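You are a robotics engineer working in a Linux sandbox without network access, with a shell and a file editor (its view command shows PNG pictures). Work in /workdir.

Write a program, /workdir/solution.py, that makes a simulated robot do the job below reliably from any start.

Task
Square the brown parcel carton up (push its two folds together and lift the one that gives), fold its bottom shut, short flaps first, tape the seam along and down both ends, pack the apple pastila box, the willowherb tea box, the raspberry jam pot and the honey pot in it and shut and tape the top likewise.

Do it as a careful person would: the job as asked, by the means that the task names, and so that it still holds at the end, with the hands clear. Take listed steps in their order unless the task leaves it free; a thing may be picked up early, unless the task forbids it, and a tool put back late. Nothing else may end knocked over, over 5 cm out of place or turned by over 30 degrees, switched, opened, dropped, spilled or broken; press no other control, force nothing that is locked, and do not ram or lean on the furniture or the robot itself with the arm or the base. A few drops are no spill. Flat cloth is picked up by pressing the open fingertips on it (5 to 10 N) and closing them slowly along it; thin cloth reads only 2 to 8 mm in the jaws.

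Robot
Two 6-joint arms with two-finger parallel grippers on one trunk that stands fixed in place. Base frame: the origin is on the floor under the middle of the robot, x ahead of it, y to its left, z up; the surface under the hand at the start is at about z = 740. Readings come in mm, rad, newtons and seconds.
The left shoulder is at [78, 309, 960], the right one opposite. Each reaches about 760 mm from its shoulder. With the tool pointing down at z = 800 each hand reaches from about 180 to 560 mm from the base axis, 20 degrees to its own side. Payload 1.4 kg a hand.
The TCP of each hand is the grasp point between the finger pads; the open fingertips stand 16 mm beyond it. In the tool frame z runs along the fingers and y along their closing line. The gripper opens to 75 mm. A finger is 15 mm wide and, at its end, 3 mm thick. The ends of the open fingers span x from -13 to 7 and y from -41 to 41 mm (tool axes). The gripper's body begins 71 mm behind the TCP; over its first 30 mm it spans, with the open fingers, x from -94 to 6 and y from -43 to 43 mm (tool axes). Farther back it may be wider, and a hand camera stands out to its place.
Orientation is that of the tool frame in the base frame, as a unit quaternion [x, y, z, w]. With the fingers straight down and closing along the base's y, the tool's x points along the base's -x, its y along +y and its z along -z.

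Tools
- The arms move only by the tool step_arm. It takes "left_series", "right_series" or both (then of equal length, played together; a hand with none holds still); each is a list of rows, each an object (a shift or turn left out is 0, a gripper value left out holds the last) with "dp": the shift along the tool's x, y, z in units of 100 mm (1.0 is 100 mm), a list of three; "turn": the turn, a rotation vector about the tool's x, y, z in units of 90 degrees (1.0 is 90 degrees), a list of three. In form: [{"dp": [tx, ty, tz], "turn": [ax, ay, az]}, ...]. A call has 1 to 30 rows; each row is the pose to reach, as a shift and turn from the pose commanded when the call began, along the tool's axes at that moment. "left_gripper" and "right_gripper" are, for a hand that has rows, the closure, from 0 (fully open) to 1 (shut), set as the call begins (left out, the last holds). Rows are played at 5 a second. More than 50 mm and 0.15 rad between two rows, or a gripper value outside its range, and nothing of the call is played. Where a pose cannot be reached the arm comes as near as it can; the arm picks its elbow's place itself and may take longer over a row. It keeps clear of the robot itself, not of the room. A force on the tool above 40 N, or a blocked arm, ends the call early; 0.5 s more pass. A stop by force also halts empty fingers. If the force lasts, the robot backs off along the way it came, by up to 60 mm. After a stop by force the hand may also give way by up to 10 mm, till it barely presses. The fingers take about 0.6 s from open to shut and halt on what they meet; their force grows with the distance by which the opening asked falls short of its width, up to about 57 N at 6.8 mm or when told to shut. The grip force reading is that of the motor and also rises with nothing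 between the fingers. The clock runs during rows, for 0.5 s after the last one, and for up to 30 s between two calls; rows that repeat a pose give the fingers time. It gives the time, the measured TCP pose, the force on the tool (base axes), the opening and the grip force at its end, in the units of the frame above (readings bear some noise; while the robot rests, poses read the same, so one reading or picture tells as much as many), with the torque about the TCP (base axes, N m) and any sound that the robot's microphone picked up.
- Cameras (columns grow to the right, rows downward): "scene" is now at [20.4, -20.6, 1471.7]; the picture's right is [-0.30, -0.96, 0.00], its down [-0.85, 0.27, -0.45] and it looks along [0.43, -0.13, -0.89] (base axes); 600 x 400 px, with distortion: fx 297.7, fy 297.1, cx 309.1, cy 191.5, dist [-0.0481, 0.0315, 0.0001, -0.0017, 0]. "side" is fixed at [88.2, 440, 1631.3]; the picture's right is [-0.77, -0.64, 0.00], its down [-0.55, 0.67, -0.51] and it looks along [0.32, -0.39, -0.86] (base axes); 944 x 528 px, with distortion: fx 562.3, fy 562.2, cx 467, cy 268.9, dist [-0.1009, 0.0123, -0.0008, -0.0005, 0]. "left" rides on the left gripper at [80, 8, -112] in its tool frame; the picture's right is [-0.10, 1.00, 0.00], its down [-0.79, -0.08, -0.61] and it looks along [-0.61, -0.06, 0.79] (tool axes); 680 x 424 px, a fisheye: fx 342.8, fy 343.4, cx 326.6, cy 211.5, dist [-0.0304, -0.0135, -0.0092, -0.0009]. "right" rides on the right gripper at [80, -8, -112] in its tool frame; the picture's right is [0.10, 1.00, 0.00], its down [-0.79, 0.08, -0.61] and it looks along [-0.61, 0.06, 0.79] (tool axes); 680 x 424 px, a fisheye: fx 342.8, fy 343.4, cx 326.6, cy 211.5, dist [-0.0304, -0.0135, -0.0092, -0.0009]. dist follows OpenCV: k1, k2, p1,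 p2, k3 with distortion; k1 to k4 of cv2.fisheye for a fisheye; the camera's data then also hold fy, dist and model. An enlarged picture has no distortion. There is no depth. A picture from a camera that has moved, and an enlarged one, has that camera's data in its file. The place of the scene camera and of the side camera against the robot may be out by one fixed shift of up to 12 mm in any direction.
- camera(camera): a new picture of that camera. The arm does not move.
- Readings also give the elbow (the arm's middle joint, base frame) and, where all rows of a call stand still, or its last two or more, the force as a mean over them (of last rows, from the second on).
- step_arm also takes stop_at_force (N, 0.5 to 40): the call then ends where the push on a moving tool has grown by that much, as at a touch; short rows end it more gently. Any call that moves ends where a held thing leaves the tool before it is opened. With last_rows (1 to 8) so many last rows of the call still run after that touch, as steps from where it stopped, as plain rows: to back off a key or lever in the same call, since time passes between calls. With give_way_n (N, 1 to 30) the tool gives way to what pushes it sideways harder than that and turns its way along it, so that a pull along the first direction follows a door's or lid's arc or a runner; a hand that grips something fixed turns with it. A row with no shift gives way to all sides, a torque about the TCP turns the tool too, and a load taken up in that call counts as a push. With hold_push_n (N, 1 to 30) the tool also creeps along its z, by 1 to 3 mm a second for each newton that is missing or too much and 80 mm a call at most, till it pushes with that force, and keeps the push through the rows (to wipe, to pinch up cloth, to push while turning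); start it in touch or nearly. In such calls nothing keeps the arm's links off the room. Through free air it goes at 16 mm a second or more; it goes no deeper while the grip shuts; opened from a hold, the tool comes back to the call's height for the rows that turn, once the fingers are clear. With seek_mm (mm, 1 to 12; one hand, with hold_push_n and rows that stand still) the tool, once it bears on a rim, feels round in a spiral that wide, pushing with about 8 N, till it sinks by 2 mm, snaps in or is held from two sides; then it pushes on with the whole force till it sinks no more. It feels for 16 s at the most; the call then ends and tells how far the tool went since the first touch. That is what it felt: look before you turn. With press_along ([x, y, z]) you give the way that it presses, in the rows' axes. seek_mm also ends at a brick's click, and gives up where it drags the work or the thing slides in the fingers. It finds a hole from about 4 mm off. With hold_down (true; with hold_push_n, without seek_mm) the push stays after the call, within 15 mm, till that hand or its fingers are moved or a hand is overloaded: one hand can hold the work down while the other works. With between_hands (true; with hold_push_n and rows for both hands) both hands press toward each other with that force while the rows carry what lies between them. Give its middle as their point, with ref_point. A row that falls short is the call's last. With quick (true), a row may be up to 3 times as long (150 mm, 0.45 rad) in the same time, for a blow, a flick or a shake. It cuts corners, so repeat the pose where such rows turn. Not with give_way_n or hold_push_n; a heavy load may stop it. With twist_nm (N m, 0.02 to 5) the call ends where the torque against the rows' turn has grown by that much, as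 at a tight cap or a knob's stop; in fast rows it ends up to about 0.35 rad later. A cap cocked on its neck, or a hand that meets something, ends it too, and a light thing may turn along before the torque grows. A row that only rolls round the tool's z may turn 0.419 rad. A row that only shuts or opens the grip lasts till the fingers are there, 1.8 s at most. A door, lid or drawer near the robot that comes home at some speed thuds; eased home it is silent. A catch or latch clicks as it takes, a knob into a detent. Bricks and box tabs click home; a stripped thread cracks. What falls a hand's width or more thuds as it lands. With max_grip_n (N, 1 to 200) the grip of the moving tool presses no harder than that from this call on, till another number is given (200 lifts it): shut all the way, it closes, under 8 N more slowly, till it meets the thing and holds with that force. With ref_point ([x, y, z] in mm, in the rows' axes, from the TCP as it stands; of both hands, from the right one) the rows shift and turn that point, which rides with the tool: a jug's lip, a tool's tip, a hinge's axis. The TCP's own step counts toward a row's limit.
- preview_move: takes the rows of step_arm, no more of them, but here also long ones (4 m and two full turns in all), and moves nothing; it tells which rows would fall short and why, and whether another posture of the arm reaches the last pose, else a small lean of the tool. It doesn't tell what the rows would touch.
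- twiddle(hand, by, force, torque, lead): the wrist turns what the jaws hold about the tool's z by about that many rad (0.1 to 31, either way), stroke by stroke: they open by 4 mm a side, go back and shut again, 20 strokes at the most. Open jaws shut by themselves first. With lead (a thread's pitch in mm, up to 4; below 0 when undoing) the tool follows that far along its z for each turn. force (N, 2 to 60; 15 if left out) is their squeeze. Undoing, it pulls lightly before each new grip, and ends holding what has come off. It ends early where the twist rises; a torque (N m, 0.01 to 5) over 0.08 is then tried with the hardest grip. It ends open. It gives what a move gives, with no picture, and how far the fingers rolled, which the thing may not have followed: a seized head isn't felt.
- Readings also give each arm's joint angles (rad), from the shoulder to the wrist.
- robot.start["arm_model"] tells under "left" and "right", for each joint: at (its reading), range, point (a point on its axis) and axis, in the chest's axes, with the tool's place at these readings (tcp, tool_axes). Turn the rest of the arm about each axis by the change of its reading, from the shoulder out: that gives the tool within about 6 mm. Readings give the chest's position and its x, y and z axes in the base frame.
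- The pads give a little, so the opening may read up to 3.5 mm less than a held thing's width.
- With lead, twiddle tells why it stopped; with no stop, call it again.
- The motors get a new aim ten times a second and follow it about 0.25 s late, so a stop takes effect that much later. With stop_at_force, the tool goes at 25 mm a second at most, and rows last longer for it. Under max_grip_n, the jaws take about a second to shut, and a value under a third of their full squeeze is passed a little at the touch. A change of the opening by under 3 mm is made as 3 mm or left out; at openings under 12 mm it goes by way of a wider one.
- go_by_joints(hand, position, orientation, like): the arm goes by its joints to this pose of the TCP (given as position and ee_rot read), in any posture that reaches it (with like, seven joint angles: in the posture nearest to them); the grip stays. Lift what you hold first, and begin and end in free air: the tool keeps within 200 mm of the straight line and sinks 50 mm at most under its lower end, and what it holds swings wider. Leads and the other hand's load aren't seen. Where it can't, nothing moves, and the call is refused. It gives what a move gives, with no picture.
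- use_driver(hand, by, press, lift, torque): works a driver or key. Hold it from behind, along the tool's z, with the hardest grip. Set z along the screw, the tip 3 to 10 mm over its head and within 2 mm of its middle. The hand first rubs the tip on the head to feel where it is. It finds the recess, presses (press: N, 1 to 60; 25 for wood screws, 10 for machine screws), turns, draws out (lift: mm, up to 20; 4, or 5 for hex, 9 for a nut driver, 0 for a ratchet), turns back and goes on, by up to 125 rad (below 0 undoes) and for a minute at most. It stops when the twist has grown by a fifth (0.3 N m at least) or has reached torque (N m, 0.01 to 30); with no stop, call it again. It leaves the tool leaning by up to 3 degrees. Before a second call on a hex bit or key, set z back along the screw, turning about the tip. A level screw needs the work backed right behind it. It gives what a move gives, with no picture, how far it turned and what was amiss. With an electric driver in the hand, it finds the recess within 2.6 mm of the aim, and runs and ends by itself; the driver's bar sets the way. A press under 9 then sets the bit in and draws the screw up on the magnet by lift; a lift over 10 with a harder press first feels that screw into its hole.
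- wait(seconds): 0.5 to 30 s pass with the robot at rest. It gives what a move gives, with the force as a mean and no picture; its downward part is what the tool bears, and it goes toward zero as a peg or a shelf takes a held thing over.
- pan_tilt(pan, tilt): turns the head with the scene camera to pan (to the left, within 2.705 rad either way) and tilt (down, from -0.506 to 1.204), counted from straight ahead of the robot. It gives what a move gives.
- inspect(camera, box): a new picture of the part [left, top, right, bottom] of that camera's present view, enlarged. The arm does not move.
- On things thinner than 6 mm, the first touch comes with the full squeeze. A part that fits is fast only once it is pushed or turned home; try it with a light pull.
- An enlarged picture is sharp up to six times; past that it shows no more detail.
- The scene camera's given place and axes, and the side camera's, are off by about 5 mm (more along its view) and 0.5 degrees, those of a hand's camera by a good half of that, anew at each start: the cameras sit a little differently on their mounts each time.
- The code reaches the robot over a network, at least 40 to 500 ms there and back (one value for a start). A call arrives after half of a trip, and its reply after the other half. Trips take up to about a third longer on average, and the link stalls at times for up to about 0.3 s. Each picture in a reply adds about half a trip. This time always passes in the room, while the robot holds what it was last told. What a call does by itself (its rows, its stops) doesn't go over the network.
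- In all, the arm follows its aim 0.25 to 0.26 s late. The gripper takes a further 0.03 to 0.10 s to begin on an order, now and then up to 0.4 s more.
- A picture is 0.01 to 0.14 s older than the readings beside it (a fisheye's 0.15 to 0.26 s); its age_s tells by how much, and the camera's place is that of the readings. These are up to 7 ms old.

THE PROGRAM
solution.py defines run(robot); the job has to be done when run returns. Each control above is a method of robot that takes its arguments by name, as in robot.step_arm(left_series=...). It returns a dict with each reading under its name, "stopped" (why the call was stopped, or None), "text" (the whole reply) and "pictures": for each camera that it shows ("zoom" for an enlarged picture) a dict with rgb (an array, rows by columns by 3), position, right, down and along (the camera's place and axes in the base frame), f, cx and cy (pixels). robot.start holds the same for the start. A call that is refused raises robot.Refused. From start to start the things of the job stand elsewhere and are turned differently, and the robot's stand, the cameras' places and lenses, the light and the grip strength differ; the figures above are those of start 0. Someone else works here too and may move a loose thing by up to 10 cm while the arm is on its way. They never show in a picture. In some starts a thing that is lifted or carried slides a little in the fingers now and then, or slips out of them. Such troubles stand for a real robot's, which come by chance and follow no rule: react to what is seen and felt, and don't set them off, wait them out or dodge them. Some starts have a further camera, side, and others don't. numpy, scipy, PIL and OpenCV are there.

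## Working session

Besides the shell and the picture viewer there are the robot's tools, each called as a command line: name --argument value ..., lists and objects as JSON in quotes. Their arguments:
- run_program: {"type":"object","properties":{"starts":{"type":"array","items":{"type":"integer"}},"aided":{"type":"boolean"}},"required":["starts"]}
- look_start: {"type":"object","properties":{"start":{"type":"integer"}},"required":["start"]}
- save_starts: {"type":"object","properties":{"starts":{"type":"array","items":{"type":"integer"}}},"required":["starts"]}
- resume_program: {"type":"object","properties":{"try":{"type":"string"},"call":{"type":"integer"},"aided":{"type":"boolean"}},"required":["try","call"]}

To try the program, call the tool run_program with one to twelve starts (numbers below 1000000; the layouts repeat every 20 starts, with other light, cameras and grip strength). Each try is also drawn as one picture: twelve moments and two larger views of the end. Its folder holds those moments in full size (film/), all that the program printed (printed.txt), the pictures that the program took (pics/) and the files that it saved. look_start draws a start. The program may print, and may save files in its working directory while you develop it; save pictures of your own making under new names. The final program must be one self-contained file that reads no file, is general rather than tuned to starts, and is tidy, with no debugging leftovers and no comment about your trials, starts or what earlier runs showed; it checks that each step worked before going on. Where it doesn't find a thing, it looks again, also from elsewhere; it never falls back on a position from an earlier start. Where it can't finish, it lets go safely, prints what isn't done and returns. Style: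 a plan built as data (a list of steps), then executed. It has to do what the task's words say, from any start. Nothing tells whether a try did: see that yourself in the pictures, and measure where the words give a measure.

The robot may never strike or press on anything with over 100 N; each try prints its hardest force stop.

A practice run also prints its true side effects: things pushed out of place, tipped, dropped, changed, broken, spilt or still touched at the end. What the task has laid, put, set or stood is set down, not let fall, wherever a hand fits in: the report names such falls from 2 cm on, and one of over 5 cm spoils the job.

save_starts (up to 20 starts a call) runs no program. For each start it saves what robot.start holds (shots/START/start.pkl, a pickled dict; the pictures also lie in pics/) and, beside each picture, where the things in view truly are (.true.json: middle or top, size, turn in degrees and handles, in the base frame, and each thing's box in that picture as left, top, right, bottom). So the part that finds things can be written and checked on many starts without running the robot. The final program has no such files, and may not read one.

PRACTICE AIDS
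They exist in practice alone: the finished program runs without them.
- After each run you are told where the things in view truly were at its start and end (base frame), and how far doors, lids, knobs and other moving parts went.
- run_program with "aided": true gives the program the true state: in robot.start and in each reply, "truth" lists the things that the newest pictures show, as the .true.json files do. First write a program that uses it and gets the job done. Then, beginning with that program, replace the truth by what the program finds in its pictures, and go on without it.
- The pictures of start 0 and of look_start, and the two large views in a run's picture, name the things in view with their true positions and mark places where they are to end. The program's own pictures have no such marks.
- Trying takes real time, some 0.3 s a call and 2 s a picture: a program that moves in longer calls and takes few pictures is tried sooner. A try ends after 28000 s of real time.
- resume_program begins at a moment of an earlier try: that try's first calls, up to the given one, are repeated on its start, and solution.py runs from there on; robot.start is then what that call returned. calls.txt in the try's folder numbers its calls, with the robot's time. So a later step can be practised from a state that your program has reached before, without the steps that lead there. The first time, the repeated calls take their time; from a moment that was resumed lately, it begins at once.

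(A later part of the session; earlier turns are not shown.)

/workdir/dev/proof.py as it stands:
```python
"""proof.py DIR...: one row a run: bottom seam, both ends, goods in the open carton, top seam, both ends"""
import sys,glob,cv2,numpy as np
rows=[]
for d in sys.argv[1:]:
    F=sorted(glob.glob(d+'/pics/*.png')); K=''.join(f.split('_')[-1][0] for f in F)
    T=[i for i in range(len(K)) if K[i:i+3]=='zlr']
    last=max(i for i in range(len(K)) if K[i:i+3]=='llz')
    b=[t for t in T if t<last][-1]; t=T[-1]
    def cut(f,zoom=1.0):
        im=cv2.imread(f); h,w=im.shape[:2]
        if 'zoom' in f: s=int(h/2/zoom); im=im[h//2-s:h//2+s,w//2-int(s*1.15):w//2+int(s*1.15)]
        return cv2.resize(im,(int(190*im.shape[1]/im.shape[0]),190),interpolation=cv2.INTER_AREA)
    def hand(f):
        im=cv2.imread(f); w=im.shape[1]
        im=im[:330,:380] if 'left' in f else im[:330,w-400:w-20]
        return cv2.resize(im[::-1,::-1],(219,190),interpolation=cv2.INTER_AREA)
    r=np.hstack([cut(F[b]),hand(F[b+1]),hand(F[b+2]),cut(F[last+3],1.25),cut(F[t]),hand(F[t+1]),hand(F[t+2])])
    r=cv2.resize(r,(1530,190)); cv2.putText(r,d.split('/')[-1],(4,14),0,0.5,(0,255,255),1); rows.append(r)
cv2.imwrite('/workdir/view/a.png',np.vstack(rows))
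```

View /workdir/view/a.png

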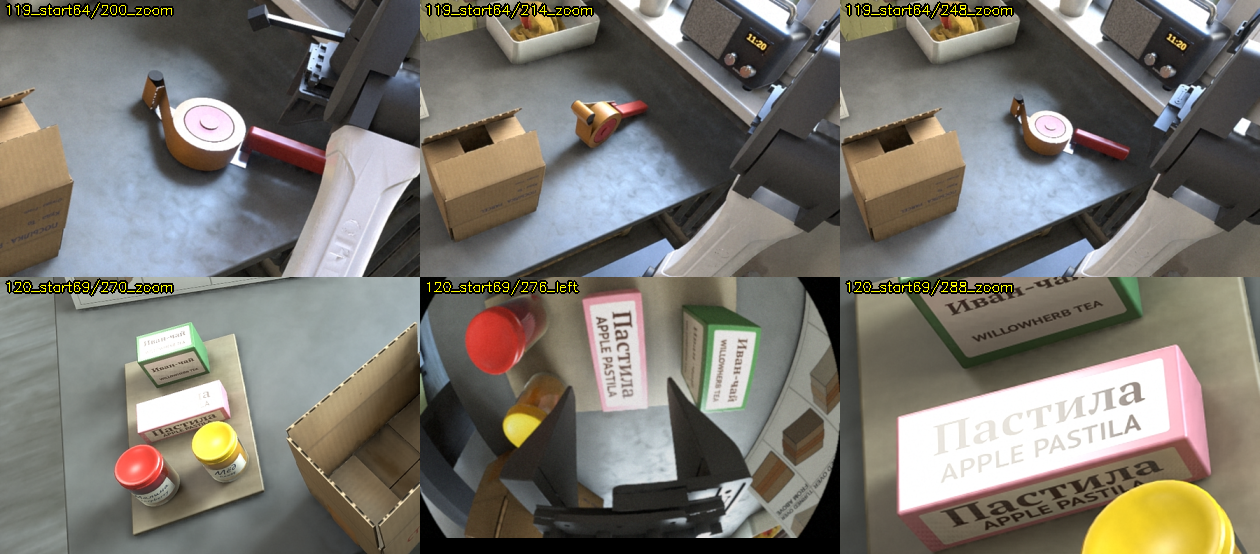

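run_program --starts '[74,75,76,77,78,79,80,161]'

```text
start 74: the program ran to its end; ended at 982 s after 451 calls; force stops 0; side effects: none; picture: runs/121_start74/film.png
truly, at the start (base frame, mm): brown parcel carton middle [421.0, -172.0, 742.0], turned -96.0 degrees; apple pastila box middle [510.0, 96.0, 765.0], turned -111.0 degrees; brown parcel carton inside top [377.0, -168.0, 813.0], turned -96.0 degrees; willowherb tea box middle [588.0, 65.0, 783.0], turned -111.0 degrees; raspberry jam pot middle [444.0, 169.0, 785.0], turned -111.0 degrees; honey pot middle [412.0, 87.0, 785.0], turned -111.0 degrees; brown parcel carton front bottom flap middle [335.0, -164.0, 742.0], turned to 0.0 degrees (shut 90.0, open 0.0); brown parcel carton left bottom flap middle [342.0, -134.0, 748.0], turned to 0.0 degrees (shut 90.0, open 0.0); brown parcel carton back bottom flap middle [322.0, -303.0, 751.0], turned to 0.0 degrees (shut 90.0, open 0.0); brown parcel carton left wall middle [424.0, -142.0, 748.0], turned to 2.0 degrees (shut 90.0, open 0.0); brown parcel carton back wall middle [408.0, -312.0, 751.0], turned to 178.0 degrees (shut 90.0, open 0.0); brown parcel carton left top flap middle [506.0, -150.0, 748.0], turned to 0.0 degrees (shut 90.0, open 0.0); brown parcel carton front top flap middle [507.0, -181.0, 742.0], turned to 0.0 degrees (shut 90.0, open 0.0); brown parcel carton back top flap middle [493.0, -320.0, 751.0], turned to 0.0 degrees (shut 90.0, open 0.0); parcel goods board middle [503.0, 98.0, 744.0], turned -111.0 degrees; red tape gun middle [450.0, -591.0, 769.0], turned 10.0 degrees
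truly, at the end (base frame, mm): brown parcel carton middle [514.0, -189.0, 792.0], turned -89.0 degrees; apple pastila box middle [410.0, -146.0, 765.0], turned -89.0 degrees; brown parcel carton inside top [443.0, -190.0, 748.0], turned -89.0 degrees; willowherb tea box middle [473.0, -138.0, 782.0], turned -87.0 degrees; raspberry jam pot middle [410.0, -248.0, 784.0], turned -95.0 degrees; honey pot middle [474.0, -245.0, 784.0], turned 88.0 degrees; radio tuning knob middle [391.0, -803.0, 946.0], turned to 0.0 degrees (shut 0.0, open 270.0); radio volume knob middle [438.0, -803.0, 946.0], turned to 0.0 degrees (shut 0.0, open 270.0); red tape gun middle [451.0, -592.0, 769.0], turned 10.0 degrees; radio middle [490.0, -854.0, 986.0], turned 180.0 degrees; brown parcel carton right wall middle [444.0, -292.0, 792.0], turned to 89.9 degrees (shut 90.0, open 0.0); brown parcel carton right top flap middle [444.0, -256.0, 839.0], turned to 90.0 degrees (shut 90.0, open 0.0)
truly, parts that move: brown parcel carton front bottom flap turns from 90 (shut) to 0 (open) degrees: 0 at the start, -1.7 to 90.4 on the way, 90 at the end; brown parcel carton left bottom flap turns from 90 (shut) to 0 (open) degrees: 0 at the start, -1.1 to 106.9 on the way, 89.7 at the end; brown parcel carton back bottom flap turns from 90 (shut) to 0 (open) degrees: 0 at the start, -3.2 to 90.1 on the way, 90 at the end; brown parcel carton left wall turns from 90 (shut) to 0 (open) degrees: 2 at the start, 2 to 135 on the way, 89.9 at the end; brown parcel carton back wall turns from 90 (shut) to 0 (open) degrees: 178 at the start, 45 to 178 on the way, 90.1 at the end; brown parcel carton left top flap turns from 90 (shut) to 0 (open) degrees: 0 at the start, -1.7 to 105.9 on the way,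 90 at the end; brown parcel carton front top flap turns from 90 (shut) to 0 (open) degrees: 0 at the start, -1.9 to 90.2 on the way, 90.2 at the end; brown parcel carton back top flap turns from 90 (shut) to 0 (open) degrees: 0 at the start, -1.4 to 90.4 on the way, 90.3 at the end
The carton is packed, shut and taped.

start 75: the program ran to its end; ended at 971 s after 456 calls; force stops 0; side effects: none; picture: runs/121_start75/film.png
truly, at the start (base frame, mm): brown parcel carton middle [459.0, -185.0, 742.0], turned -82.0 degrees; apple pastila box middle [519.0, 133.0, 765.0], turned -93.0 degrees; brown parcel carton inside top [415.0, -191.0, 813.0], turned -82.0 degrees; willowherb tea box middle [603.0, 129.0, 783.0], turned -93.0 degrees; raspberry jam pot middle [433.0, 181.0, 785.0], turned -93.0 degrees; honey pot middle [429.0, 93.0, 785.0], turned -93.0 degrees; brown parcel carton left bottom flap middle [373.0, -167.0, 748.0], turned to 0.0 degrees (shut 90.0, open 0.0); brown parcel carton front bottom flap middle [374.0, -197.0, 742.0], turned to 0.0 degrees (shut 90.0, open 0.0); brown parcel carton left wall middle [455.0, -155.0, 748.0], turned to 2.0 degrees (shut 90.0, open 0.0); brown parcel carton back bottom flap middle [393.0, -336.0, 751.0], turned to 0.0 degrees (shut 90.0, open 0.0); brown parcel carton right bottom flap middle [402.0, -365.0, 744.0], turned to -0.0 degrees (shut 90.0, open 0.0); brown parcel carton left top flap middle [536.0, -144.0, 748.0], turned to 0.0 degrees (shut 90.0, open 0.0); brown parcel carton back wall middle [479.0, -324.0, 751.0], turned to 178.0 degrees (shut 90.0, open 0.0); brown parcel carton front top flap middle [545.0, -173.0, 742.0], turned to 0.0 degrees (shut 90.0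, open 0.0); brown parcel carton right wall middle [483.0, -354.0, 744.0], turned to 2.0 degrees (shut 90.0, open 0.0); brown parcel carton back top flap middle [564.0, -311.0, 751.0], turned to 0.0 degrees (shut 90.0, open 0.0)
truly, at the end (base frame, mm): brown parcel carton middle [505.0, -184.0, 792.0], turned -87.0 degrees; apple pastila box middle [398.0, -144.0, 765.0], turned -88.0 degrees; brown parcel carton inside top [433.0, -187.0, 748.0], turned -87.0 degrees; willowherb tea box middle [460.0, -133.0, 782.0], turned -87.0 degrees; raspberry jam pot middle [405.0, -244.0, 784.0], turned -73.0 degrees; honey pot middle [461.0, -242.0, 784.0], turned 105.0 degrees; radio tuning knob middle [392.0, -802.0, 946.0], turned to 0.0 degrees (shut 0.0, open 270.0); radio volume knob middle [438.0, -802.0, 946.0], turned to 0.0 degrees (shut 0.0, open 270.0); red tape gun middle [475.0, -563.0, 769.0], turned 4.0 degrees; radio middle [490.0, -854.0, 986.0], turned -180.0 degrees; brown parcel carton right wall middle [437.0, -289.0, 792.0], turned to 89.9 degrees (shut 90.0, open 0.0); brown parcel carton right top flap middle [436.0, -253.0, 839.0], turned to 90.0 degrees (shut 90.0, open 0.0)
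truly, parts that move: brown parcel carton left bottom flap turns from 90 (shut) to 0 (open) degrees: 0 at the start, -1.2 to 103.3 on the way, 89.7 at the end; brown parcel carton front bottom flap turns from 90 (shut) to 0 (open) degrees: 0 at the start, -0.7 to 90.4 on the way, 90 at the end; brown parcel carton left wall turns from 90 (shut) to 0 (open) degrees: 2 at the start, 2 to 135 on the way, 89.9 at the end; brown parcel carton back bottom flap turns from 90 (shut) to 0 (open) degrees: 0 at the start, -3.1 to 90 on the way, 90 at the end; brown parcel carton right bottom flap turns from 90 (shut) to 0 (open) degrees: -0 at the start, -0 to 112.9 on the way, 89.7 at the end; brown parcel carton left top flap turns from 90 (shut) to 0 (open) degrees: 0 at the start, -1.2 to 104.8 on the way, 90 at the end; brown parcel carton back wall turns from 90 (shut) to 0 (open) degrees: 178 at the start, 45 to 178 on the way, 90.1 at the end; brown parcel carton front top flap turns from 90 (shut) to 0 (open) degrees: 0 at the start, -1.5 to 90.1 on the way, 90 at the end
The carton is packed, shut and taped.

start 76: the program ran to its end; ended at 1102 s after 496 calls; force stops 0; side effects: none; picture: runs/121_start76/film.png
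truly, at the start (base frame, mm): brown parcel carton middle [418.0, -167.0, 742.0], turned -98.0 degrees; apple pastila box middle [489.0, 128.0, 765.0], turned -94.0 degrees; brown parcel carton inside top [374.0, -161.0, 813.0], turned -98.0 degrees; willowherb tea box middle [572.0, 123.0, 783.0], turned -94.0 degrees; raspberry jam pot middle [404.0, 178.0, 785.0], turned -94.0 degrees; honey pot middle [398.0, 90.0, 785.0], turned -94.0 degrees; brown parcel carton left bottom flap middle [340.0, -127.0, 748.0], turned to 0.0 degrees (shut 90.0, open 0.0); brown parcel carton front bottom flap middle [332.0, -156.0, 742.0], turned to 0.0 degrees (shut 90.0, open 0.0); brown parcel carton left wall middle [422.0, -137.0, 748.0], turned to 2.0 degrees (shut 90.0, open 0.0); brown parcel carton back bottom flap middle [314.0, -295.0, 751.0], turned to 0.0 degrees (shut 90.0, open 0.0); brown parcel carton right bottom flap middle [314.0, -325.0, 744.0], turned to -0.0 degrees (shut 90.0, open 0.0); brown parcel carton back wall middle [400.0, -306.0, 751.0], turned to 178.0 degrees (shut 90.0, open 0.0); brown parcel carton left top flap middle [504.0, -148.0, 748.0], turned to 0.0 degrees (shut 90.0, open 0.0); brown parcel carton front top flap middle [504.0, -179.0, 742.0], turned to 0.0 degrees (shut 90.0, open 0.0); brown parcel carton right wall middle [396.0, -336.0, 744.0], turned to 2.0 degrees (shut 90.0, open 0.0); brown parcel carton back top flap middle [485.0, -317.0, 751.0], turned to 0.0 degrees (shut 90.0, open 0.0)
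truly, at the end (base frame, mm): brown parcel carton middle [511.0, -184.0, 792.0], turned -90.0 degrees; apple pastila box middle [406.0, -140.0, 765.0], turned -89.0 degrees; brown parcel carton inside top [439.0, -184.0, 748.0], turned -90.0 degrees; willowherb tea box middle [468.0, -127.0, 782.0], turned -90.0 degrees; raspberry jam pot middle [405.0, -239.0, 784.0], turned -78.0 degrees; honey pot middle [478.0, -240.0, 784.0], turned 101.0 degrees; radio tuning knob middle [392.0, -802.0, 946.0], turned to 0.0 degrees (shut 0.0, open 270.0); radio volume knob middle [438.0, -802.0, 946.0], turned to 0.0 degrees (shut 0.0, open 270.0); red tape gun middle [486.0, -550.0, 769.0], turned -25.0 degrees; radio middle [490.0, -854.0, 986.0], turned -180.0 degrees; brown parcel carton right wall middle [439.0, -286.0, 792.0], turned to 89.9 degrees (shut 90.0, open 0.0); brown parcel carton right top flap middle [439.0, -250.0, 839.0], turned to 90.0 degrees (shut 90.0, open 0.0)
truly, parts that move: brown parcel carton left bottom flap turns from 90 (shut) to 0 (open) degrees: 0 at the start, -0.7 to 107.2 on the way, 89.7 at the end; brown parcel carton front bottom flap turns from 90 (shut) to 0 (open) degrees: 0 at the start, -0.5 to 90.3 on the way, 90 at the end; brown parcel carton left wall turns from 90 (shut) to 0 (open) degrees: 2 at the start, 2 to 135 on the way, 89.9 at the end; brown parcel carton back bottom flap turns from 90 (shut) to 0 (open) degrees: 0 at the start, -5.3 to 90.3 on the way, 90 at the end; brown parcel carton right bottom flap turns from 90 (shut) to 0 (open) degrees: -0 at the start, -0 to 106.6 on the way, 89.7 at the end; brown parcel carton back wall turns from 90 (shut) to 0 (open) degrees: 178 at the start, 45 to 178 on the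 way, 90.1 at the end; brown parcel carton left top flap turns from 90 (shut) to 0 (open) degrees: 0 at the start, -1.7 to 106.9 on the way, 90 at the end; brown parcel carton front top flap turns from 90 (shut) to 0 (open) degrees: 0 at the start, -3.5 to 90.3 on the way, 90.3 at the end
shut and tape the bottom: the tape gun has slid in the fingers
The carton is packed, shut and taped.

start 77: the program ran to its end; ended at 1002 s after 453 calls; force stops 0; side effects: none; picture: runs/121_start77/film.png
truly, at the start (base frame, mm): brown parcel carton middle [422.0, -179.0, 742.0], turned -71.0 degrees; apple pastila box middle [528.0, 114.0, 765.0], turned -119.0 degrees; brown parcel carton inside top [380.0, -194.0, 813.0], turned -71.0 degrees; willowherb tea box middle [602.0, 74.0, 783.0], turned -119.0 degrees; raspberry jam pot middle [472.0, 195.0, 785.0], turned -119.0 degrees; honey pot middle [430.0, 118.0, 785.0], turned -119.0 degrees; brown parcel carton left bottom flap middle [334.0, -178.0, 748.0], turned to 0.0 degrees (shut 90.0, open 0.0); brown parcel carton front bottom flap middle [341.0, -208.0, 742.0], turned to 0.0 degrees (shut 90.0, open 0.0); brown parcel carton left wall middle [412.0, -151.0, 748.0], turned to 2.0 degrees (shut 90.0, open 0.0); brown parcel carton back bottom flap middle [387.0, -340.0, 751.0], turned to 0.0 degrees (shut 90.0, open 0.0); brown parcel carton back wall middle [468.0, -311.0, 751.0], turned to 178.0 degrees (shut 90.0, open 0.0); brown parcel carton right bottom flap middle [400.0, -367.0, 744.0], turned to -0.0 degrees (shut 90.0, open 0.0); brown parcel carton left top flap middle [490.0, -124.0, 748.0], turned to 0.0 degrees (shut 90.0, open 0.0); brown parcel carton right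 wall middle [478.0, -340.0, 744.0], turned to 2.0 degrees (shut 90.0, open 0.0); brown parcel carton front top flap middle [504.0, -151.0, 742.0], turned to 0.0 degrees (shut 90.0, open 0.0); brown parcel carton back top flap middle [550.0, -283.0, 751.0], turned to 0.0 degrees (shut 90.0, open 0.0)
truly, at the end (base frame, mm): brown parcel carton middle [515.0, -182.0, 792.0], turned -88.0 degrees; brown parcel carton inside top [443.0, -184.0, 748.0], turned -88.0 degrees; willowherb tea box middle [475.0, -129.0, 782.0], turned -87.0 degrees; raspberry jam pot middle [411.0, -242.0, 784.0], turned -99.0 degrees; honey pot middle [476.0, -240.0, 784.0], turned 80.0 degrees; radio tuning knob middle [391.0, -803.0, 946.0], turned to 0.0 degrees (shut 0.0, open 270.0); radio volume knob middle [438.0, -803.0, 946.0], turned to 0.0 degrees (shut 0.0, open 270.0); red tape gun middle [451.0, -576.0, 769.0], turned -2.0 degrees; radio middle [490.0, -854.0, 986.0], turned 180.0 degrees; brown parcel carton right wall middle [445.0, -286.0, 792.0], turned to 89.9 degrees (shut 90.0, open 0.0); brown parcel carton right top flap middle [445.0, -250.0, 839.0], turned to 90.0 degrees (shut 90.0, open 0.0)
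truly, parts that move: brown parcel carton left bottom flap turns from 90 (shut) to 0 (open) degrees: 0 at the start, -1 to 102.4 on the way, 89.7 at the end; brown parcel carton front bottom flap turns from 90 (shut) to 0 (open) degrees: 0 at the start, -1.4 to 90.3 on the way, 90 at the end; brown parcel carton left wall turns from 90 (shut) to 0 (open) degrees: 2 at the start, 2 to 135 on the way, 89.9 at the end; brown parcel carton back bottom flap turns from 90 (shut) to 0 (open) degrees: 0 at the start, -3.4 to 90.3 on the way, 90 at the end; brown parcel carton back wall turns from 90 (shut) to 0 (open) degrees: 178 at the start, 45 to 178 on the way, 90.1 at the end; brown parcel carton right bottom flap turns from 90 (shut) to 0 (open) degrees: -0 at the start, -0 to 112.5 on the way, 89.7 at the end; brown parcel carton left top flap turns from 90 (shut) to 0 (open) degrees: 0 at the start, 0 to 103.9 on the way, 90 at the end; brown parcel carton right wall turns from 90 (shut) to 0 (open) degrees: 2 at the start, 2 to 135 on the way, 89.9 at the end
The carton is packed, shut and taped.

start 78: the program ran to its end; ended at 1063 s after 469 calls; force stops 0; side effects: none; picture: runs/121_start78/film.png
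truly, at the start (base frame, mm): brown parcel carton middle [459.0, -155.0, 742.0], turned -79.0 degrees; apple pastila box middle [487.0, 106.0, 765.0], turned -91.0 degrees; brown parcel carton inside top [415.0, -164.0, 813.0], turned -79.0 degrees; willowherb tea box middle [571.0, 105.0, 783.0], turned -91.0 degrees; raspberry jam pot middle [400.0, 152.0, 785.0], turned -91.0 degrees; honey pot middle [398.0, 64.0, 785.0], turned -91.0 degrees; brown parcel carton left bottom flap middle [372.0, -141.0, 748.0], turned to 0.0 degrees (shut 90.0, open 0.0); brown parcel carton front bottom flap middle [374.0, -172.0, 742.0], turned to 0.0 degrees (shut 90.0, open 0.0); brown parcel carton left wall middle [453.0, -125.0, 748.0], turned to 2.0 degrees (shut 90.0, open 0.0); brown parcel carton back bottom flap middle [401.0, -309.0, 751.0], turned to 0.0 degrees (shut 90.0, open 0.0); brown parcel carton right bottom flap middle [410.0, -338.0, 744.0], turned to -0.0 degrees (shut 90.0, open 0.0); brown parcel carton back wall middle [485.0, -292.0, 751.0], turned to 178.0 degrees (shut 90.0, open 0.0); brown parcel carton left top flap middle [534.0, -110.0, 748.0], turned to 0.0 degrees (shut 90.0, open 0.0); brown parcel carton front top flap middle [543.0, -138.0, 742.0], turned to 0.0 degrees (shut 90.0, open 0.0); brown parcel carton right wall middle [491.0, -322.0, 744.0], turned to 2.0 degrees (shut 90.0, open 0.0); brown parcel carton back top flap middle [570.0, -276.0, 751.0], turned to 0.0 degrees (shut 90.0, open 0.0)
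truly, at the end (base frame, mm): brown parcel carton middle [519.0, -193.0, 792.0], turned -94.0 degrees; apple pastila box middle [421.0, -145.0, 765.0], turned -95.0 degrees; brown parcel carton inside top [448.0, -189.0, 748.0], turned -94.0 degrees; willowherb tea box middle [484.0, -139.0, 782.0], turned -101.0 degrees; raspberry jam pot middle [415.0, -243.0, 784.0], turned -80.0 degrees; honey pot middle [480.0, -248.0, 784.0], turned 104.0 degrees; radio tuning knob middle [391.0, -803.0, 946.0], turned to 0.0 degrees (shut 0.0, open 270.0); radio volume knob middle [438.0, -803.0, 946.0], turned to 0.0 degrees (shut 0.0, open 270.0); red tape gun middle [483.0, -563.0, 769.0], turned 7.0 degrees; radio middle [490.0, -854.0, 986.0], turned 180.0 degrees; brown parcel carton right wall middle [441.0, -291.0, 792.0], turned to 90.0 degrees (shut 90.0, open 0.0); brown parcel carton right top flap middle [443.0, -255.0, 839.0], turned to 90.0 degrees (shut 90.0, open 0.0)
truly, parts that move: brown parcel carton left bottom flap turns from 90 (shut) to 0 (open) degrees: 0 at the start, -0.1 to 103.7 on the way, 89.7 at the end; brown parcel carton front bottom flap turns from 90 (shut) to 0 (open) degrees: 0 at the start, -0.8 to 90.3 on the way, 90 at the end; brown parcel carton left wall turns from 90 (shut) to 0 (open) degrees: 2 at the start, 2 to 135 on the way, 90 at the end; brown parcel carton back bottom flap turns from 90 (shut) to 0 (open) degrees: 0 at the start, -3.8 to 90.3 on the way, 90 at the end; brown parcel carton right bottom flap turns from 90 (shut) to 0 (open) degrees: -0 at the start, -0 to 102.5 on the way, 89.7 at the end; brown parcel carton back wall turns from 90 (shut) to 0 (open) degrees: 178 at the start, 45 to 178 on the way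, 90 at the end; brown parcel carton left top flap turns from 90 (shut) to 0 (open) degrees: 0 at the start, -0.5 to 105 on the way, 90 at the end; brown parcel carton front top flap turns from 90 (shut) to 0 (open) degrees: 0 at the start, -1.7 to 90.3 on the way, 90.3 at the end
The carton is packed, shut and taped.

start 79: the program ran to its end; ended at 1021 s after 456 calls; force stops 0; side effects: none; picture: runs/121_start79/film.png
truly, at the start (base frame, mm): brown parcel carton middle [420.0, -174.0, 742.0], turned -100.0 degrees; apple pastila box middle [506.0, 99.0, 765.0], turned -68.0 degrees; brown parcel carton inside top [376.0, -166.0, 813.0], turned -100.0 degrees; willowherb tea box middle [583.0, 131.0, 783.0], turned -68.0 degrees; raspberry jam pot middle [408.0, 106.0, 785.0], turned -68.0 degrees; honey pot middle [441.0, 25.0, 785.0], turned -68.0 degrees; brown parcel carton left bottom flap middle [344.0, -130.0, 748.0], turned to 0.0 degrees (shut 90.0, open 0.0); brown parcel carton front bottom flap middle [335.0, -159.0, 742.0], turned to 0.0 degrees (shut 90.0, open 0.0); brown parcel carton left wall middle [425.0, -145.0, 748.0], turned to 2.0 degrees (shut 90.0, open 0.0); brown parcel carton back bottom flap middle [310.0, -297.0, 751.0], turned to 0.0 degrees (shut 90.0, open 0.0); brown parcel carton back wall middle [395.0, -312.0, 751.0], turned to 178.0 degrees (shut 90.0, open 0.0); brown parcel carton left top flap middle [506.0, -159.0, 748.0], turned to 0.0 degrees (shut 90.0, open 0.0); brown parcel carton front top flap middle [505.0, -189.0, 742.0], turned to 0.0 degrees (shut 90.0, open 0.0); brown parcel carton back top flap middle [480.0, -327.0, 751.0], turned to 0.0 degrees (shut 90.0, open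 0.0); parcel goods board middle [498.0, 96.0, 744.0], turned -68.0 degrees
truly, at the end (base frame, mm): brown parcel carton middle [517.0, -194.0, 792.0], turned -94.0 degrees; apple pastila box middle [416.0, -142.0, 765.0], turned -93.0 degrees; brown parcel carton inside top [446.0, -188.0, 748.0], turned -94.0 degrees; willowherb tea box middle [484.0, -131.0, 782.0], turned -101.0 degrees; raspberry jam pot middle [398.0, -242.0, 784.0], turned -53.0 degrees; honey pot middle [484.0, -244.0, 784.0], turned 127.0 degrees; radio tuning knob middle [392.0, -802.0, 946.0], turned to 0.0 degrees (shut 0.0, open 270.0); radio volume knob middle [438.0, -802.0, 946.0], turned to 0.0 degrees (shut 0.0, open 270.0); red tape gun middle [492.0, -581.0, 769.0], turned -20.0 degrees; radio middle [490.0, -854.0, 986.0], turned -180.0 degrees; brown parcel carton right wall middle [438.0, -290.0, 792.0], turned to 89.8 degrees (shut 90.0, open 0.0); brown parcel carton right top flap middle [441.0, -254.0, 839.0], turned to 90.0 degrees (shut 90.0, open 0.0)
truly, parts that move: brown parcel carton left bottom flap turns from 90 (shut) to 0 (open) degrees: 0 at the start, -0.7 to 106.4 on the way, 89.7 at the end; brown parcel carton front bottom flap turns from 90 (shut) to 0 (open) degrees: 0 at the start, -0.6 to 90.3 on the way, 90 at the end; brown parcel carton left wall turns from 90 (shut) to 0 (open) degrees: 2 at the start, 2 to 135 on the way, 89.8 at the end; brown parcel carton back bottom flap turns from 90 (shut) to 0 (open) degrees: 0 at the start, -4.9 to 90.3 on the way, 90 at the end; brown parcel carton back wall turns from 90 (shut) to 0 (open) degrees: 178 at the start, 45 to 178 on the way, 90.2 at the end; brown parcel carton left top flap turns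 from 90 (shut) to 0 (open) degrees: 0 at the start, -0.2 to 105.8 on the way, 90 at the end; brown parcel carton front top flap turns from 90 (shut) to 0 (open) degrees: 0 at the start, -2.1 to 90.3 on the way, 90.3 at the end; brown parcel carton back top flap turns from 90 (shut) to 0 (open) degrees: 0 at the start, -1.5 to 90.3 on the way, 90.3 at the end
The carton is packed, shut and taped.

start 80: the program ran to its end; ended at 974 s after 453 calls; force stops 0; side effects: none; picture: runs/121_start80/film.png
truly, at the start (base frame, mm): apple pastila box middle [515.0, 89.0, 765.0], turned -97.0 degrees; brown parcel carton inside top [425.0, -145.0, 813.0], turned -114.0 degrees; willowherb tea box middle [599.0, 78.0, 783.0], turned -97.0 degrees; raspberry jam pot middle [434.0, 144.0, 785.0], turned -97.0 degrees; honey pot middle [423.0, 57.0, 785.0], turned -97.0 degrees; brown parcel carton back bottom flap middle [330.0, -256.0, 751.0], turned to 0.0 degrees (shut 90.0, open 0.0); brown parcel carton right bottom flap middle [322.0, -285.0, 744.0], turned to -0.0 degrees (shut 90.0, open 0.0); brown parcel carton front bottom flap middle [387.0, -128.0, 742.0], turned to 0.0 degrees (shut 90.0, open 0.0); brown parcel carton left bottom flap middle [403.0, -102.0, 748.0], turned to 0.0 degrees (shut 90.0, open 0.0); brown parcel carton back wall middle [410.0, -291.0, 751.0], turned to 178.0 degrees (shut 90.0, open 0.0); brown parcel carton right wall middle [397.0, -319.0, 744.0], turned to 2.0 degrees (shut 90.0, open 0.0); brown parcel carton left wall middle [478.0, -136.0, 748.0], turned to 2.0 degrees (shut 90.0, open 0.0); brown parcel carton back top flap middle [489.0, -326.0, 751.0], turned to 0.0 degrees (shut 90.0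, open 0.0); brown parcel carton right top flap middle [473.0, -352.0, 744.0], turned to -0.0 degrees (shut 90.0, open 0.0); brown parcel carton front top flap middle [545.0, -198.0, 742.0], turned to 0.0 degrees (shut 90.0, open 0.0); brown parcel carton left top flap middle [553.0, -169.0, 748.0], turned to 0.0 degrees (shut 90.0, open 0.0)
truly, at the end (base frame, mm): brown parcel carton middle [512.0, -179.0, 792.0], turned -90.0 degrees; apple pastila box middle [406.0, -134.0, 765.0], turned -90.0 degrees; brown parcel carton inside top [440.0, -179.0, 748.0], turned -90.0 degrees; willowherb tea box middle [467.0, -123.0, 782.0], turned -91.0 degrees; raspberry jam pot middle [407.0, -238.0, 784.0], turned -79.0 degrees; honey pot middle [469.0, -234.0, 784.0], turned 101.0 degrees; radio tuning knob middle [391.0, -803.0, 946.0], turned to 0.0 degrees (shut 0.0, open 270.0); radio volume knob middle [438.0, -803.0, 946.0], turned to 0.0 degrees (shut 0.0, open 270.0); red tape gun middle [470.0, -561.0, 769.0], turned 29.0 degrees; radio middle [490.0, -854.0, 986.0], turned 180.0 degrees; brown parcel carton right wall middle [440.0, -281.0, 792.0], turned to 89.8 degrees (shut 90.0, open 0.0); brown parcel carton right top flap middle [440.0, -245.0, 839.0], turned to 90.0 degrees (shut 90.0, open 0.0)
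truly, parts that move: brown parcel carton back bottom flap turns from 90 (shut) to 0 (open) degrees: 0 at the start, -3.8 to 90.3 on the way, 90 at the end; brown parcel carton right bottom flap turns from 90 (shut) to 0 (open) degrees: -0 at the start, -0 to 108.7 on the way, 89.7 at the end; brown parcel carton front bottom flap turns from 90 (shut) to 0 (open) degrees: 0 at the start, -0.5 to 90.4 on the way, 90 at the end; brown parcel carton left bottom flap turns from 90 (shut) to 0 (open) degrees: 0 at the start, -0.8 to 106.4 on the way, 89.7 at the end; brown parcel carton back wall turns from 90 (shut) to 0 (open) degrees: 178 at the start, 45 to 178 on the way, 90.2 at the end; brown parcel carton right wall turns from 90 (shut) to 0 (open) degrees: 2 at the start, 2 to 135 on the way, 89.8 at the end; brown parcel carton left wall turns from 90 (shut) to 0 (open) degrees: 2 at the start, 2 to 135 on the way, 89.8 at the end; brown parcel carton back top flap turns from 90 (shut) to 0 (open) degrees: 0 at the start, -1.5 to 90.3 on the way, 90.3 at the end
The carton is packed, shut and taped.

start 161: the program ran to its end; ended at 1056 s after 491 calls; force stops 0; side effects: none; picture: runs/121_start161/film.png
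truly, at the start (base frame, mm): brown parcel carton middle [449.0, -173.0, 742.0], turned -90.0 degrees; apple pastila box middle [503.0, 98.0, 765.0], turned -104.0 degrees; brown parcel carton inside top [404.0, -173.0, 813.0], turned -90.0 degrees; willowherb tea box middle [584.0, 78.0, 783.0], turned -104.0 degrees; raspberry jam pot middle [428.0, 161.0, 785.0], turned -104.0 degrees; honey pot middle [407.0, 76.0, 785.0], turned -104.0 degrees; brown parcel carton front bottom flap middle [362.0, -173.0, 742.0], turned to 0.0 degrees (shut 90.0, open 0.0); brown parcel carton left bottom flap middle [366.0, -143.0, 748.0], turned to 0.0 degrees (shut 90.0, open 0.0); brown parcel carton back bottom flap middle [362.0, -313.0, 751.0], turned to 0.0 degrees (shut 90.0, open 0.0); brown parcel carton left wall middle [449.0, -143.0, 748.0], turned to 2.0 degrees (shut 90.0, open 0.0); brown parcel carton back wall middle [448.0, -313.0, 751.0], turned to 178.0 degrees (shut 90.0, open 0.0); brown parcel carton left top flap middle [531.0, -144.0, 748.0], turned to 0.0 degrees (shut 90.0, open 0.0); brown parcel carton front top flap middle [535.0, -174.0, 742.0], turned to 0.0 degrees (shut 90.0, open 0.0); brown parcel carton back top flap middle [535.0, -314.0, 751.0], turned to 0.0 degrees (shut 90.0, open 0.0); parcel goods board middle [495.0, 100.0, 744.0], turned -104.0 degrees; red tape gun middle [465.0, -557.0, 769.0], turned 10.0 degrees
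truly, at the end (base frame, mm): brown parcel carton middle [511.0, -181.0, 792.0], turned -91.0 degrees; apple pastila box middle [409.0, -134.0, 765.0], turned -93.0 degrees; brown parcel carton inside top [439.0, -179.0, 748.0], turned -91.0 degrees; willowherb tea box middle [465.0, -125.0, 782.0], turned -92.0 degrees; raspberry jam pot middle [407.0, -235.0, 784.0], turned -84.0 degrees; honey pot middle [468.0, -235.0, 784.0], turned 98.0 degrees; radio tuning knob middle [391.0, -803.0, 946.0], turned to 0.0 degrees (shut 0.0, open 270.0); radio volume knob middle [438.0, -803.0, 946.0], turned to 0.0 degrees (shut 0.0, open 270.0); red tape gun middle [466.0, -558.0, 769.0], turned 10.0 degrees; radio middle [490.0, -854.0, 986.0], turned 180.0 degrees; brown parcel carton right wall middle [436.0, -281.0, 792.0], turned to 89.9 degrees (shut 90.0, open 0.0); brown parcel carton right top flap middle [437.0, -246.0, 839.0], turned to 90.0 degrees (shut 90.0, open 0.0)
truly, parts that move: brown parcel carton front bottom flap turns from 90 (shut) to 0 (open) degrees: 0 at the start, -0.3 to 90.3 on the way, 90 at the end; brown parcel carton left bottom flap turns from 90 (shut) to 0 (open) degrees: 0 at the start, -0.9 to 101.6 on the way, 89.7 at the end; brown parcel carton back bottom flap turns from 90 (shut) to 0 (open) degrees: 0 at the start, -2.7 to 90.3 on the way, 90 at the end; brown parcel carton left wall turns from 90 (shut) to 0 (open) degrees: 2 at the start, 2 to 135 on the way, 89.9 at the end; brown parcel carton back wall turns from 90 (shut) to 0 (open) degrees: 178 at the start, 45 to 178 on the way, 90.1 at the end; brown parcel carton left top flap turns from 90 (shut) to 0 (open) degrees: 0 at the start, 0 to 104.8 on the way, 90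 at the end; brown parcel carton front top flap turns from 90 (shut) to 0 (open) degrees: 0 at the start, -1.9 to 90.3 on the way, 90.3 at the end; brown parcel carton back top flap turns from 90 (shut) to 0 (open) degrees: 0 at the start, -0.8 to 90.3 on the way, 90.3 at the end
shut and tape the bottom: the tape gun has slid in the fingers
The carton is packed, shut and taped.
```

```bash
cd /workdir && python3 dev/proof.py $(ls -d runs/121_start* | sort -V); md5sum solution.py runs/119_start62/solution.py runs/121_start161/solution.py; grep -v "^The carton is packed" runs/1{19,20,21}_start*/printed.txt | cut -c1-150; grep -c -E "open\(|truth|pickle|imwrite|DEV" solution.py
```

```text
7fe466931f5efc64907acd7ae3ec31a8  solution.py
7fe466931f5efc64907acd7ae3ec31a8  runs/119_start62/solution.py
7fe466931f5efc64907acd7ae3ec31a8  runs/121_start161/solution.py
runs/119_start64/printed.txt:shut and tape the bottom: a move was stopped (stopped in row 21 (right hand): the held thing left the tool; the commanded
runs/120_start69/printed.txt:pack the apple pastila box: a move was stopped (stopped in row 6 (left hand): the held thing left the tool; the commanded
runs/121_start161/printed.txt:shut and tape the bottom: the tape gun has slid in the fingers
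runs/121_start76/printed.txt:shut and tape the bottom: the tape gun has slid in the fingers
0
```

View /workdir/view/a.png

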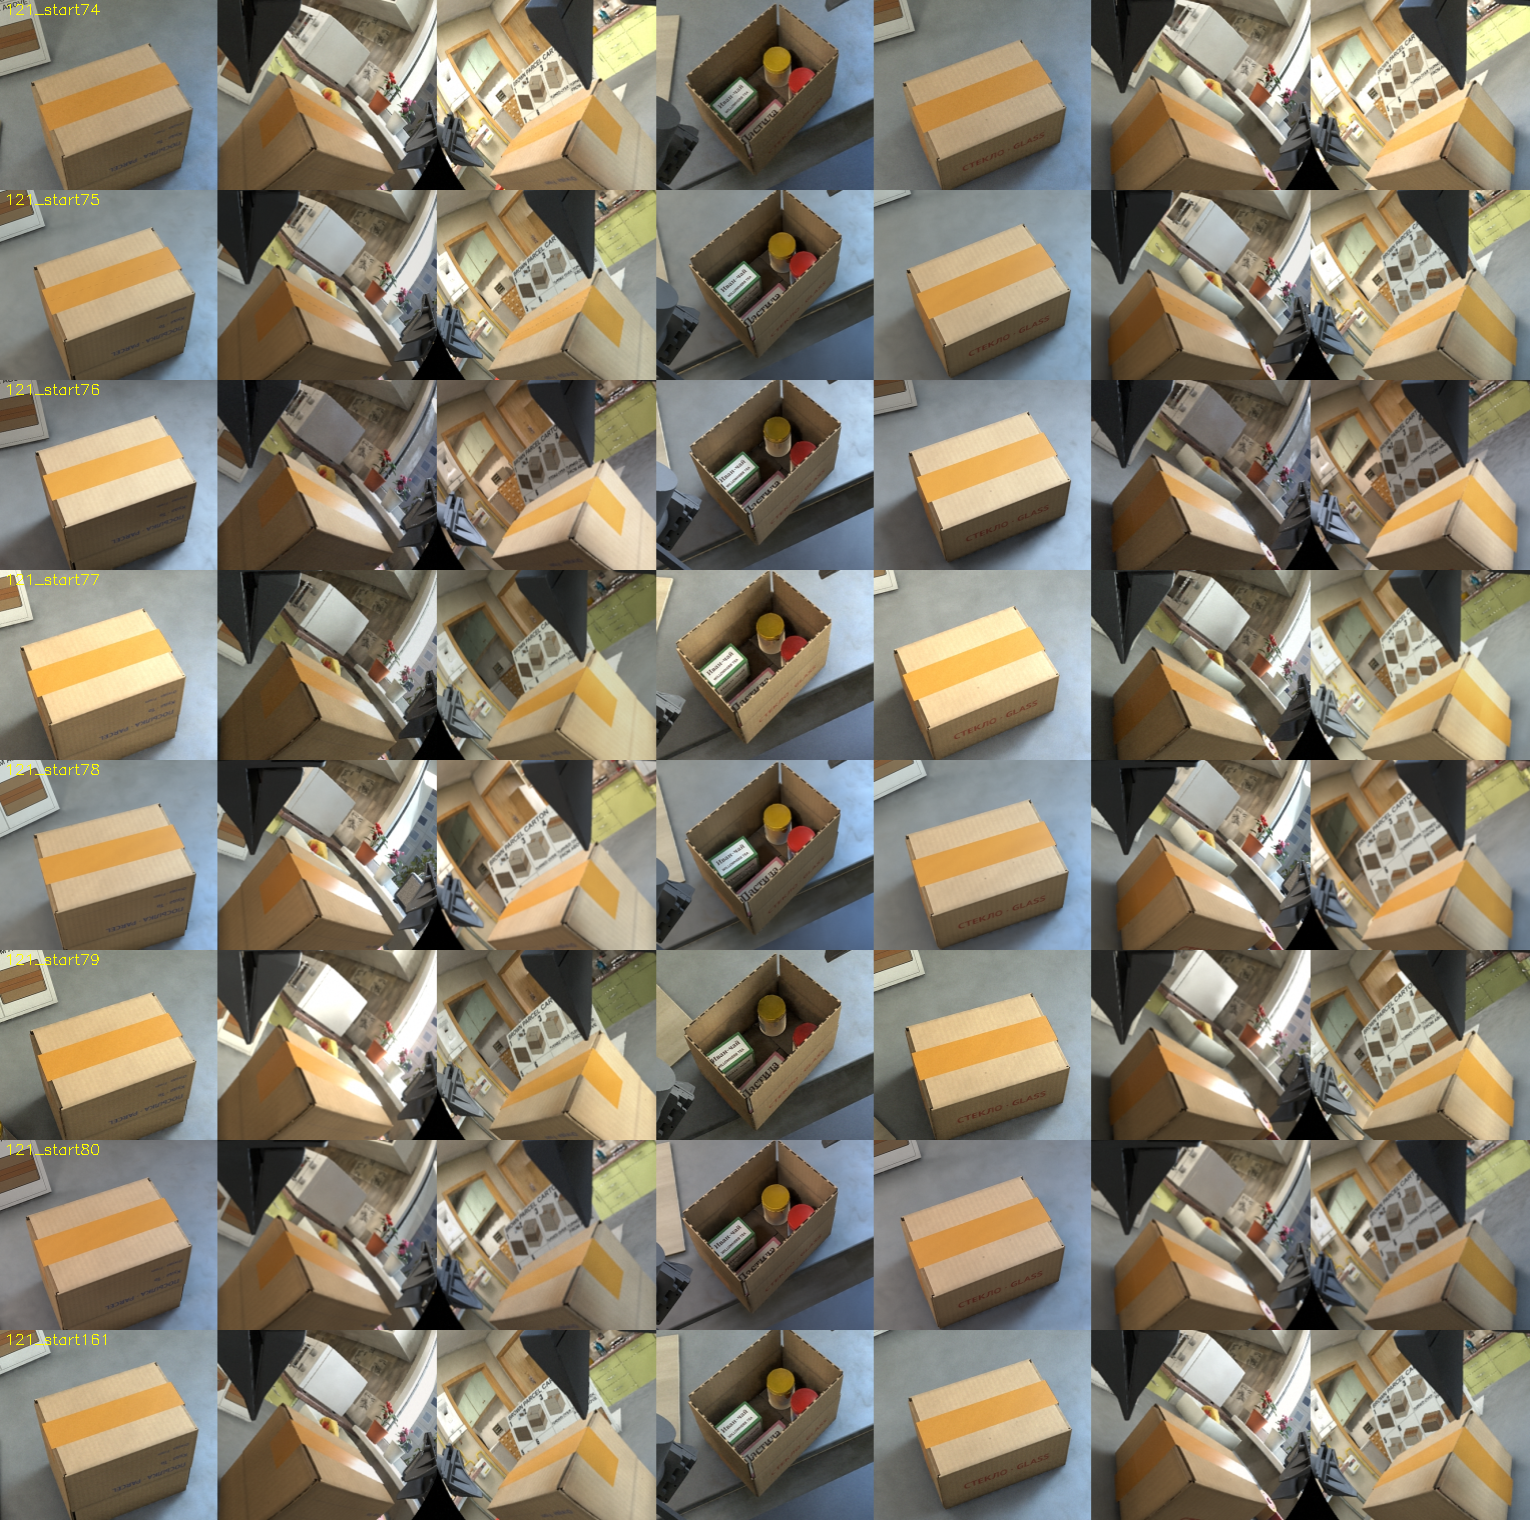

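View /workdir/runs/121_start161/film.png

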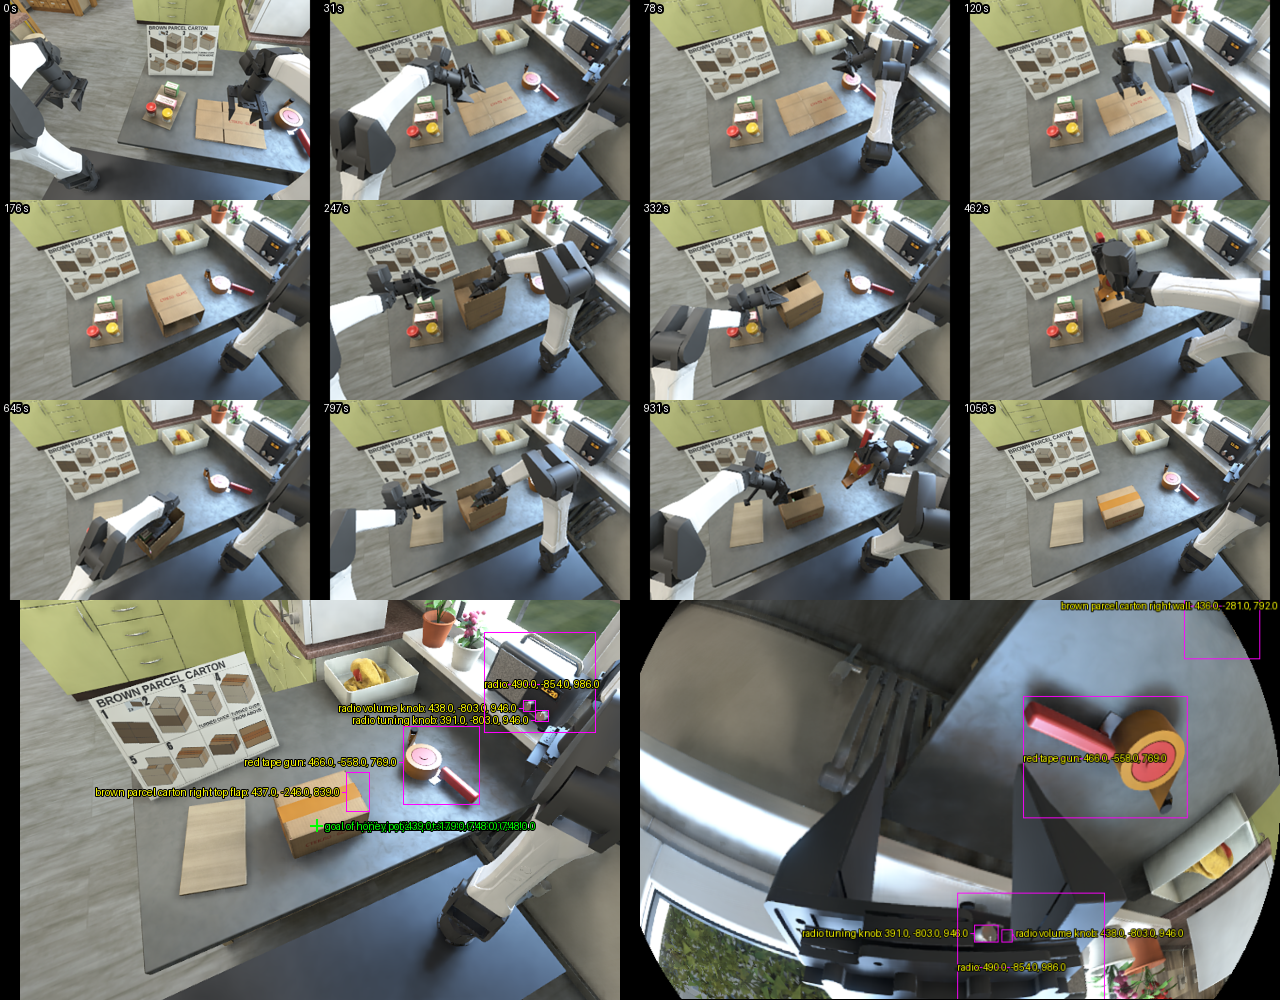

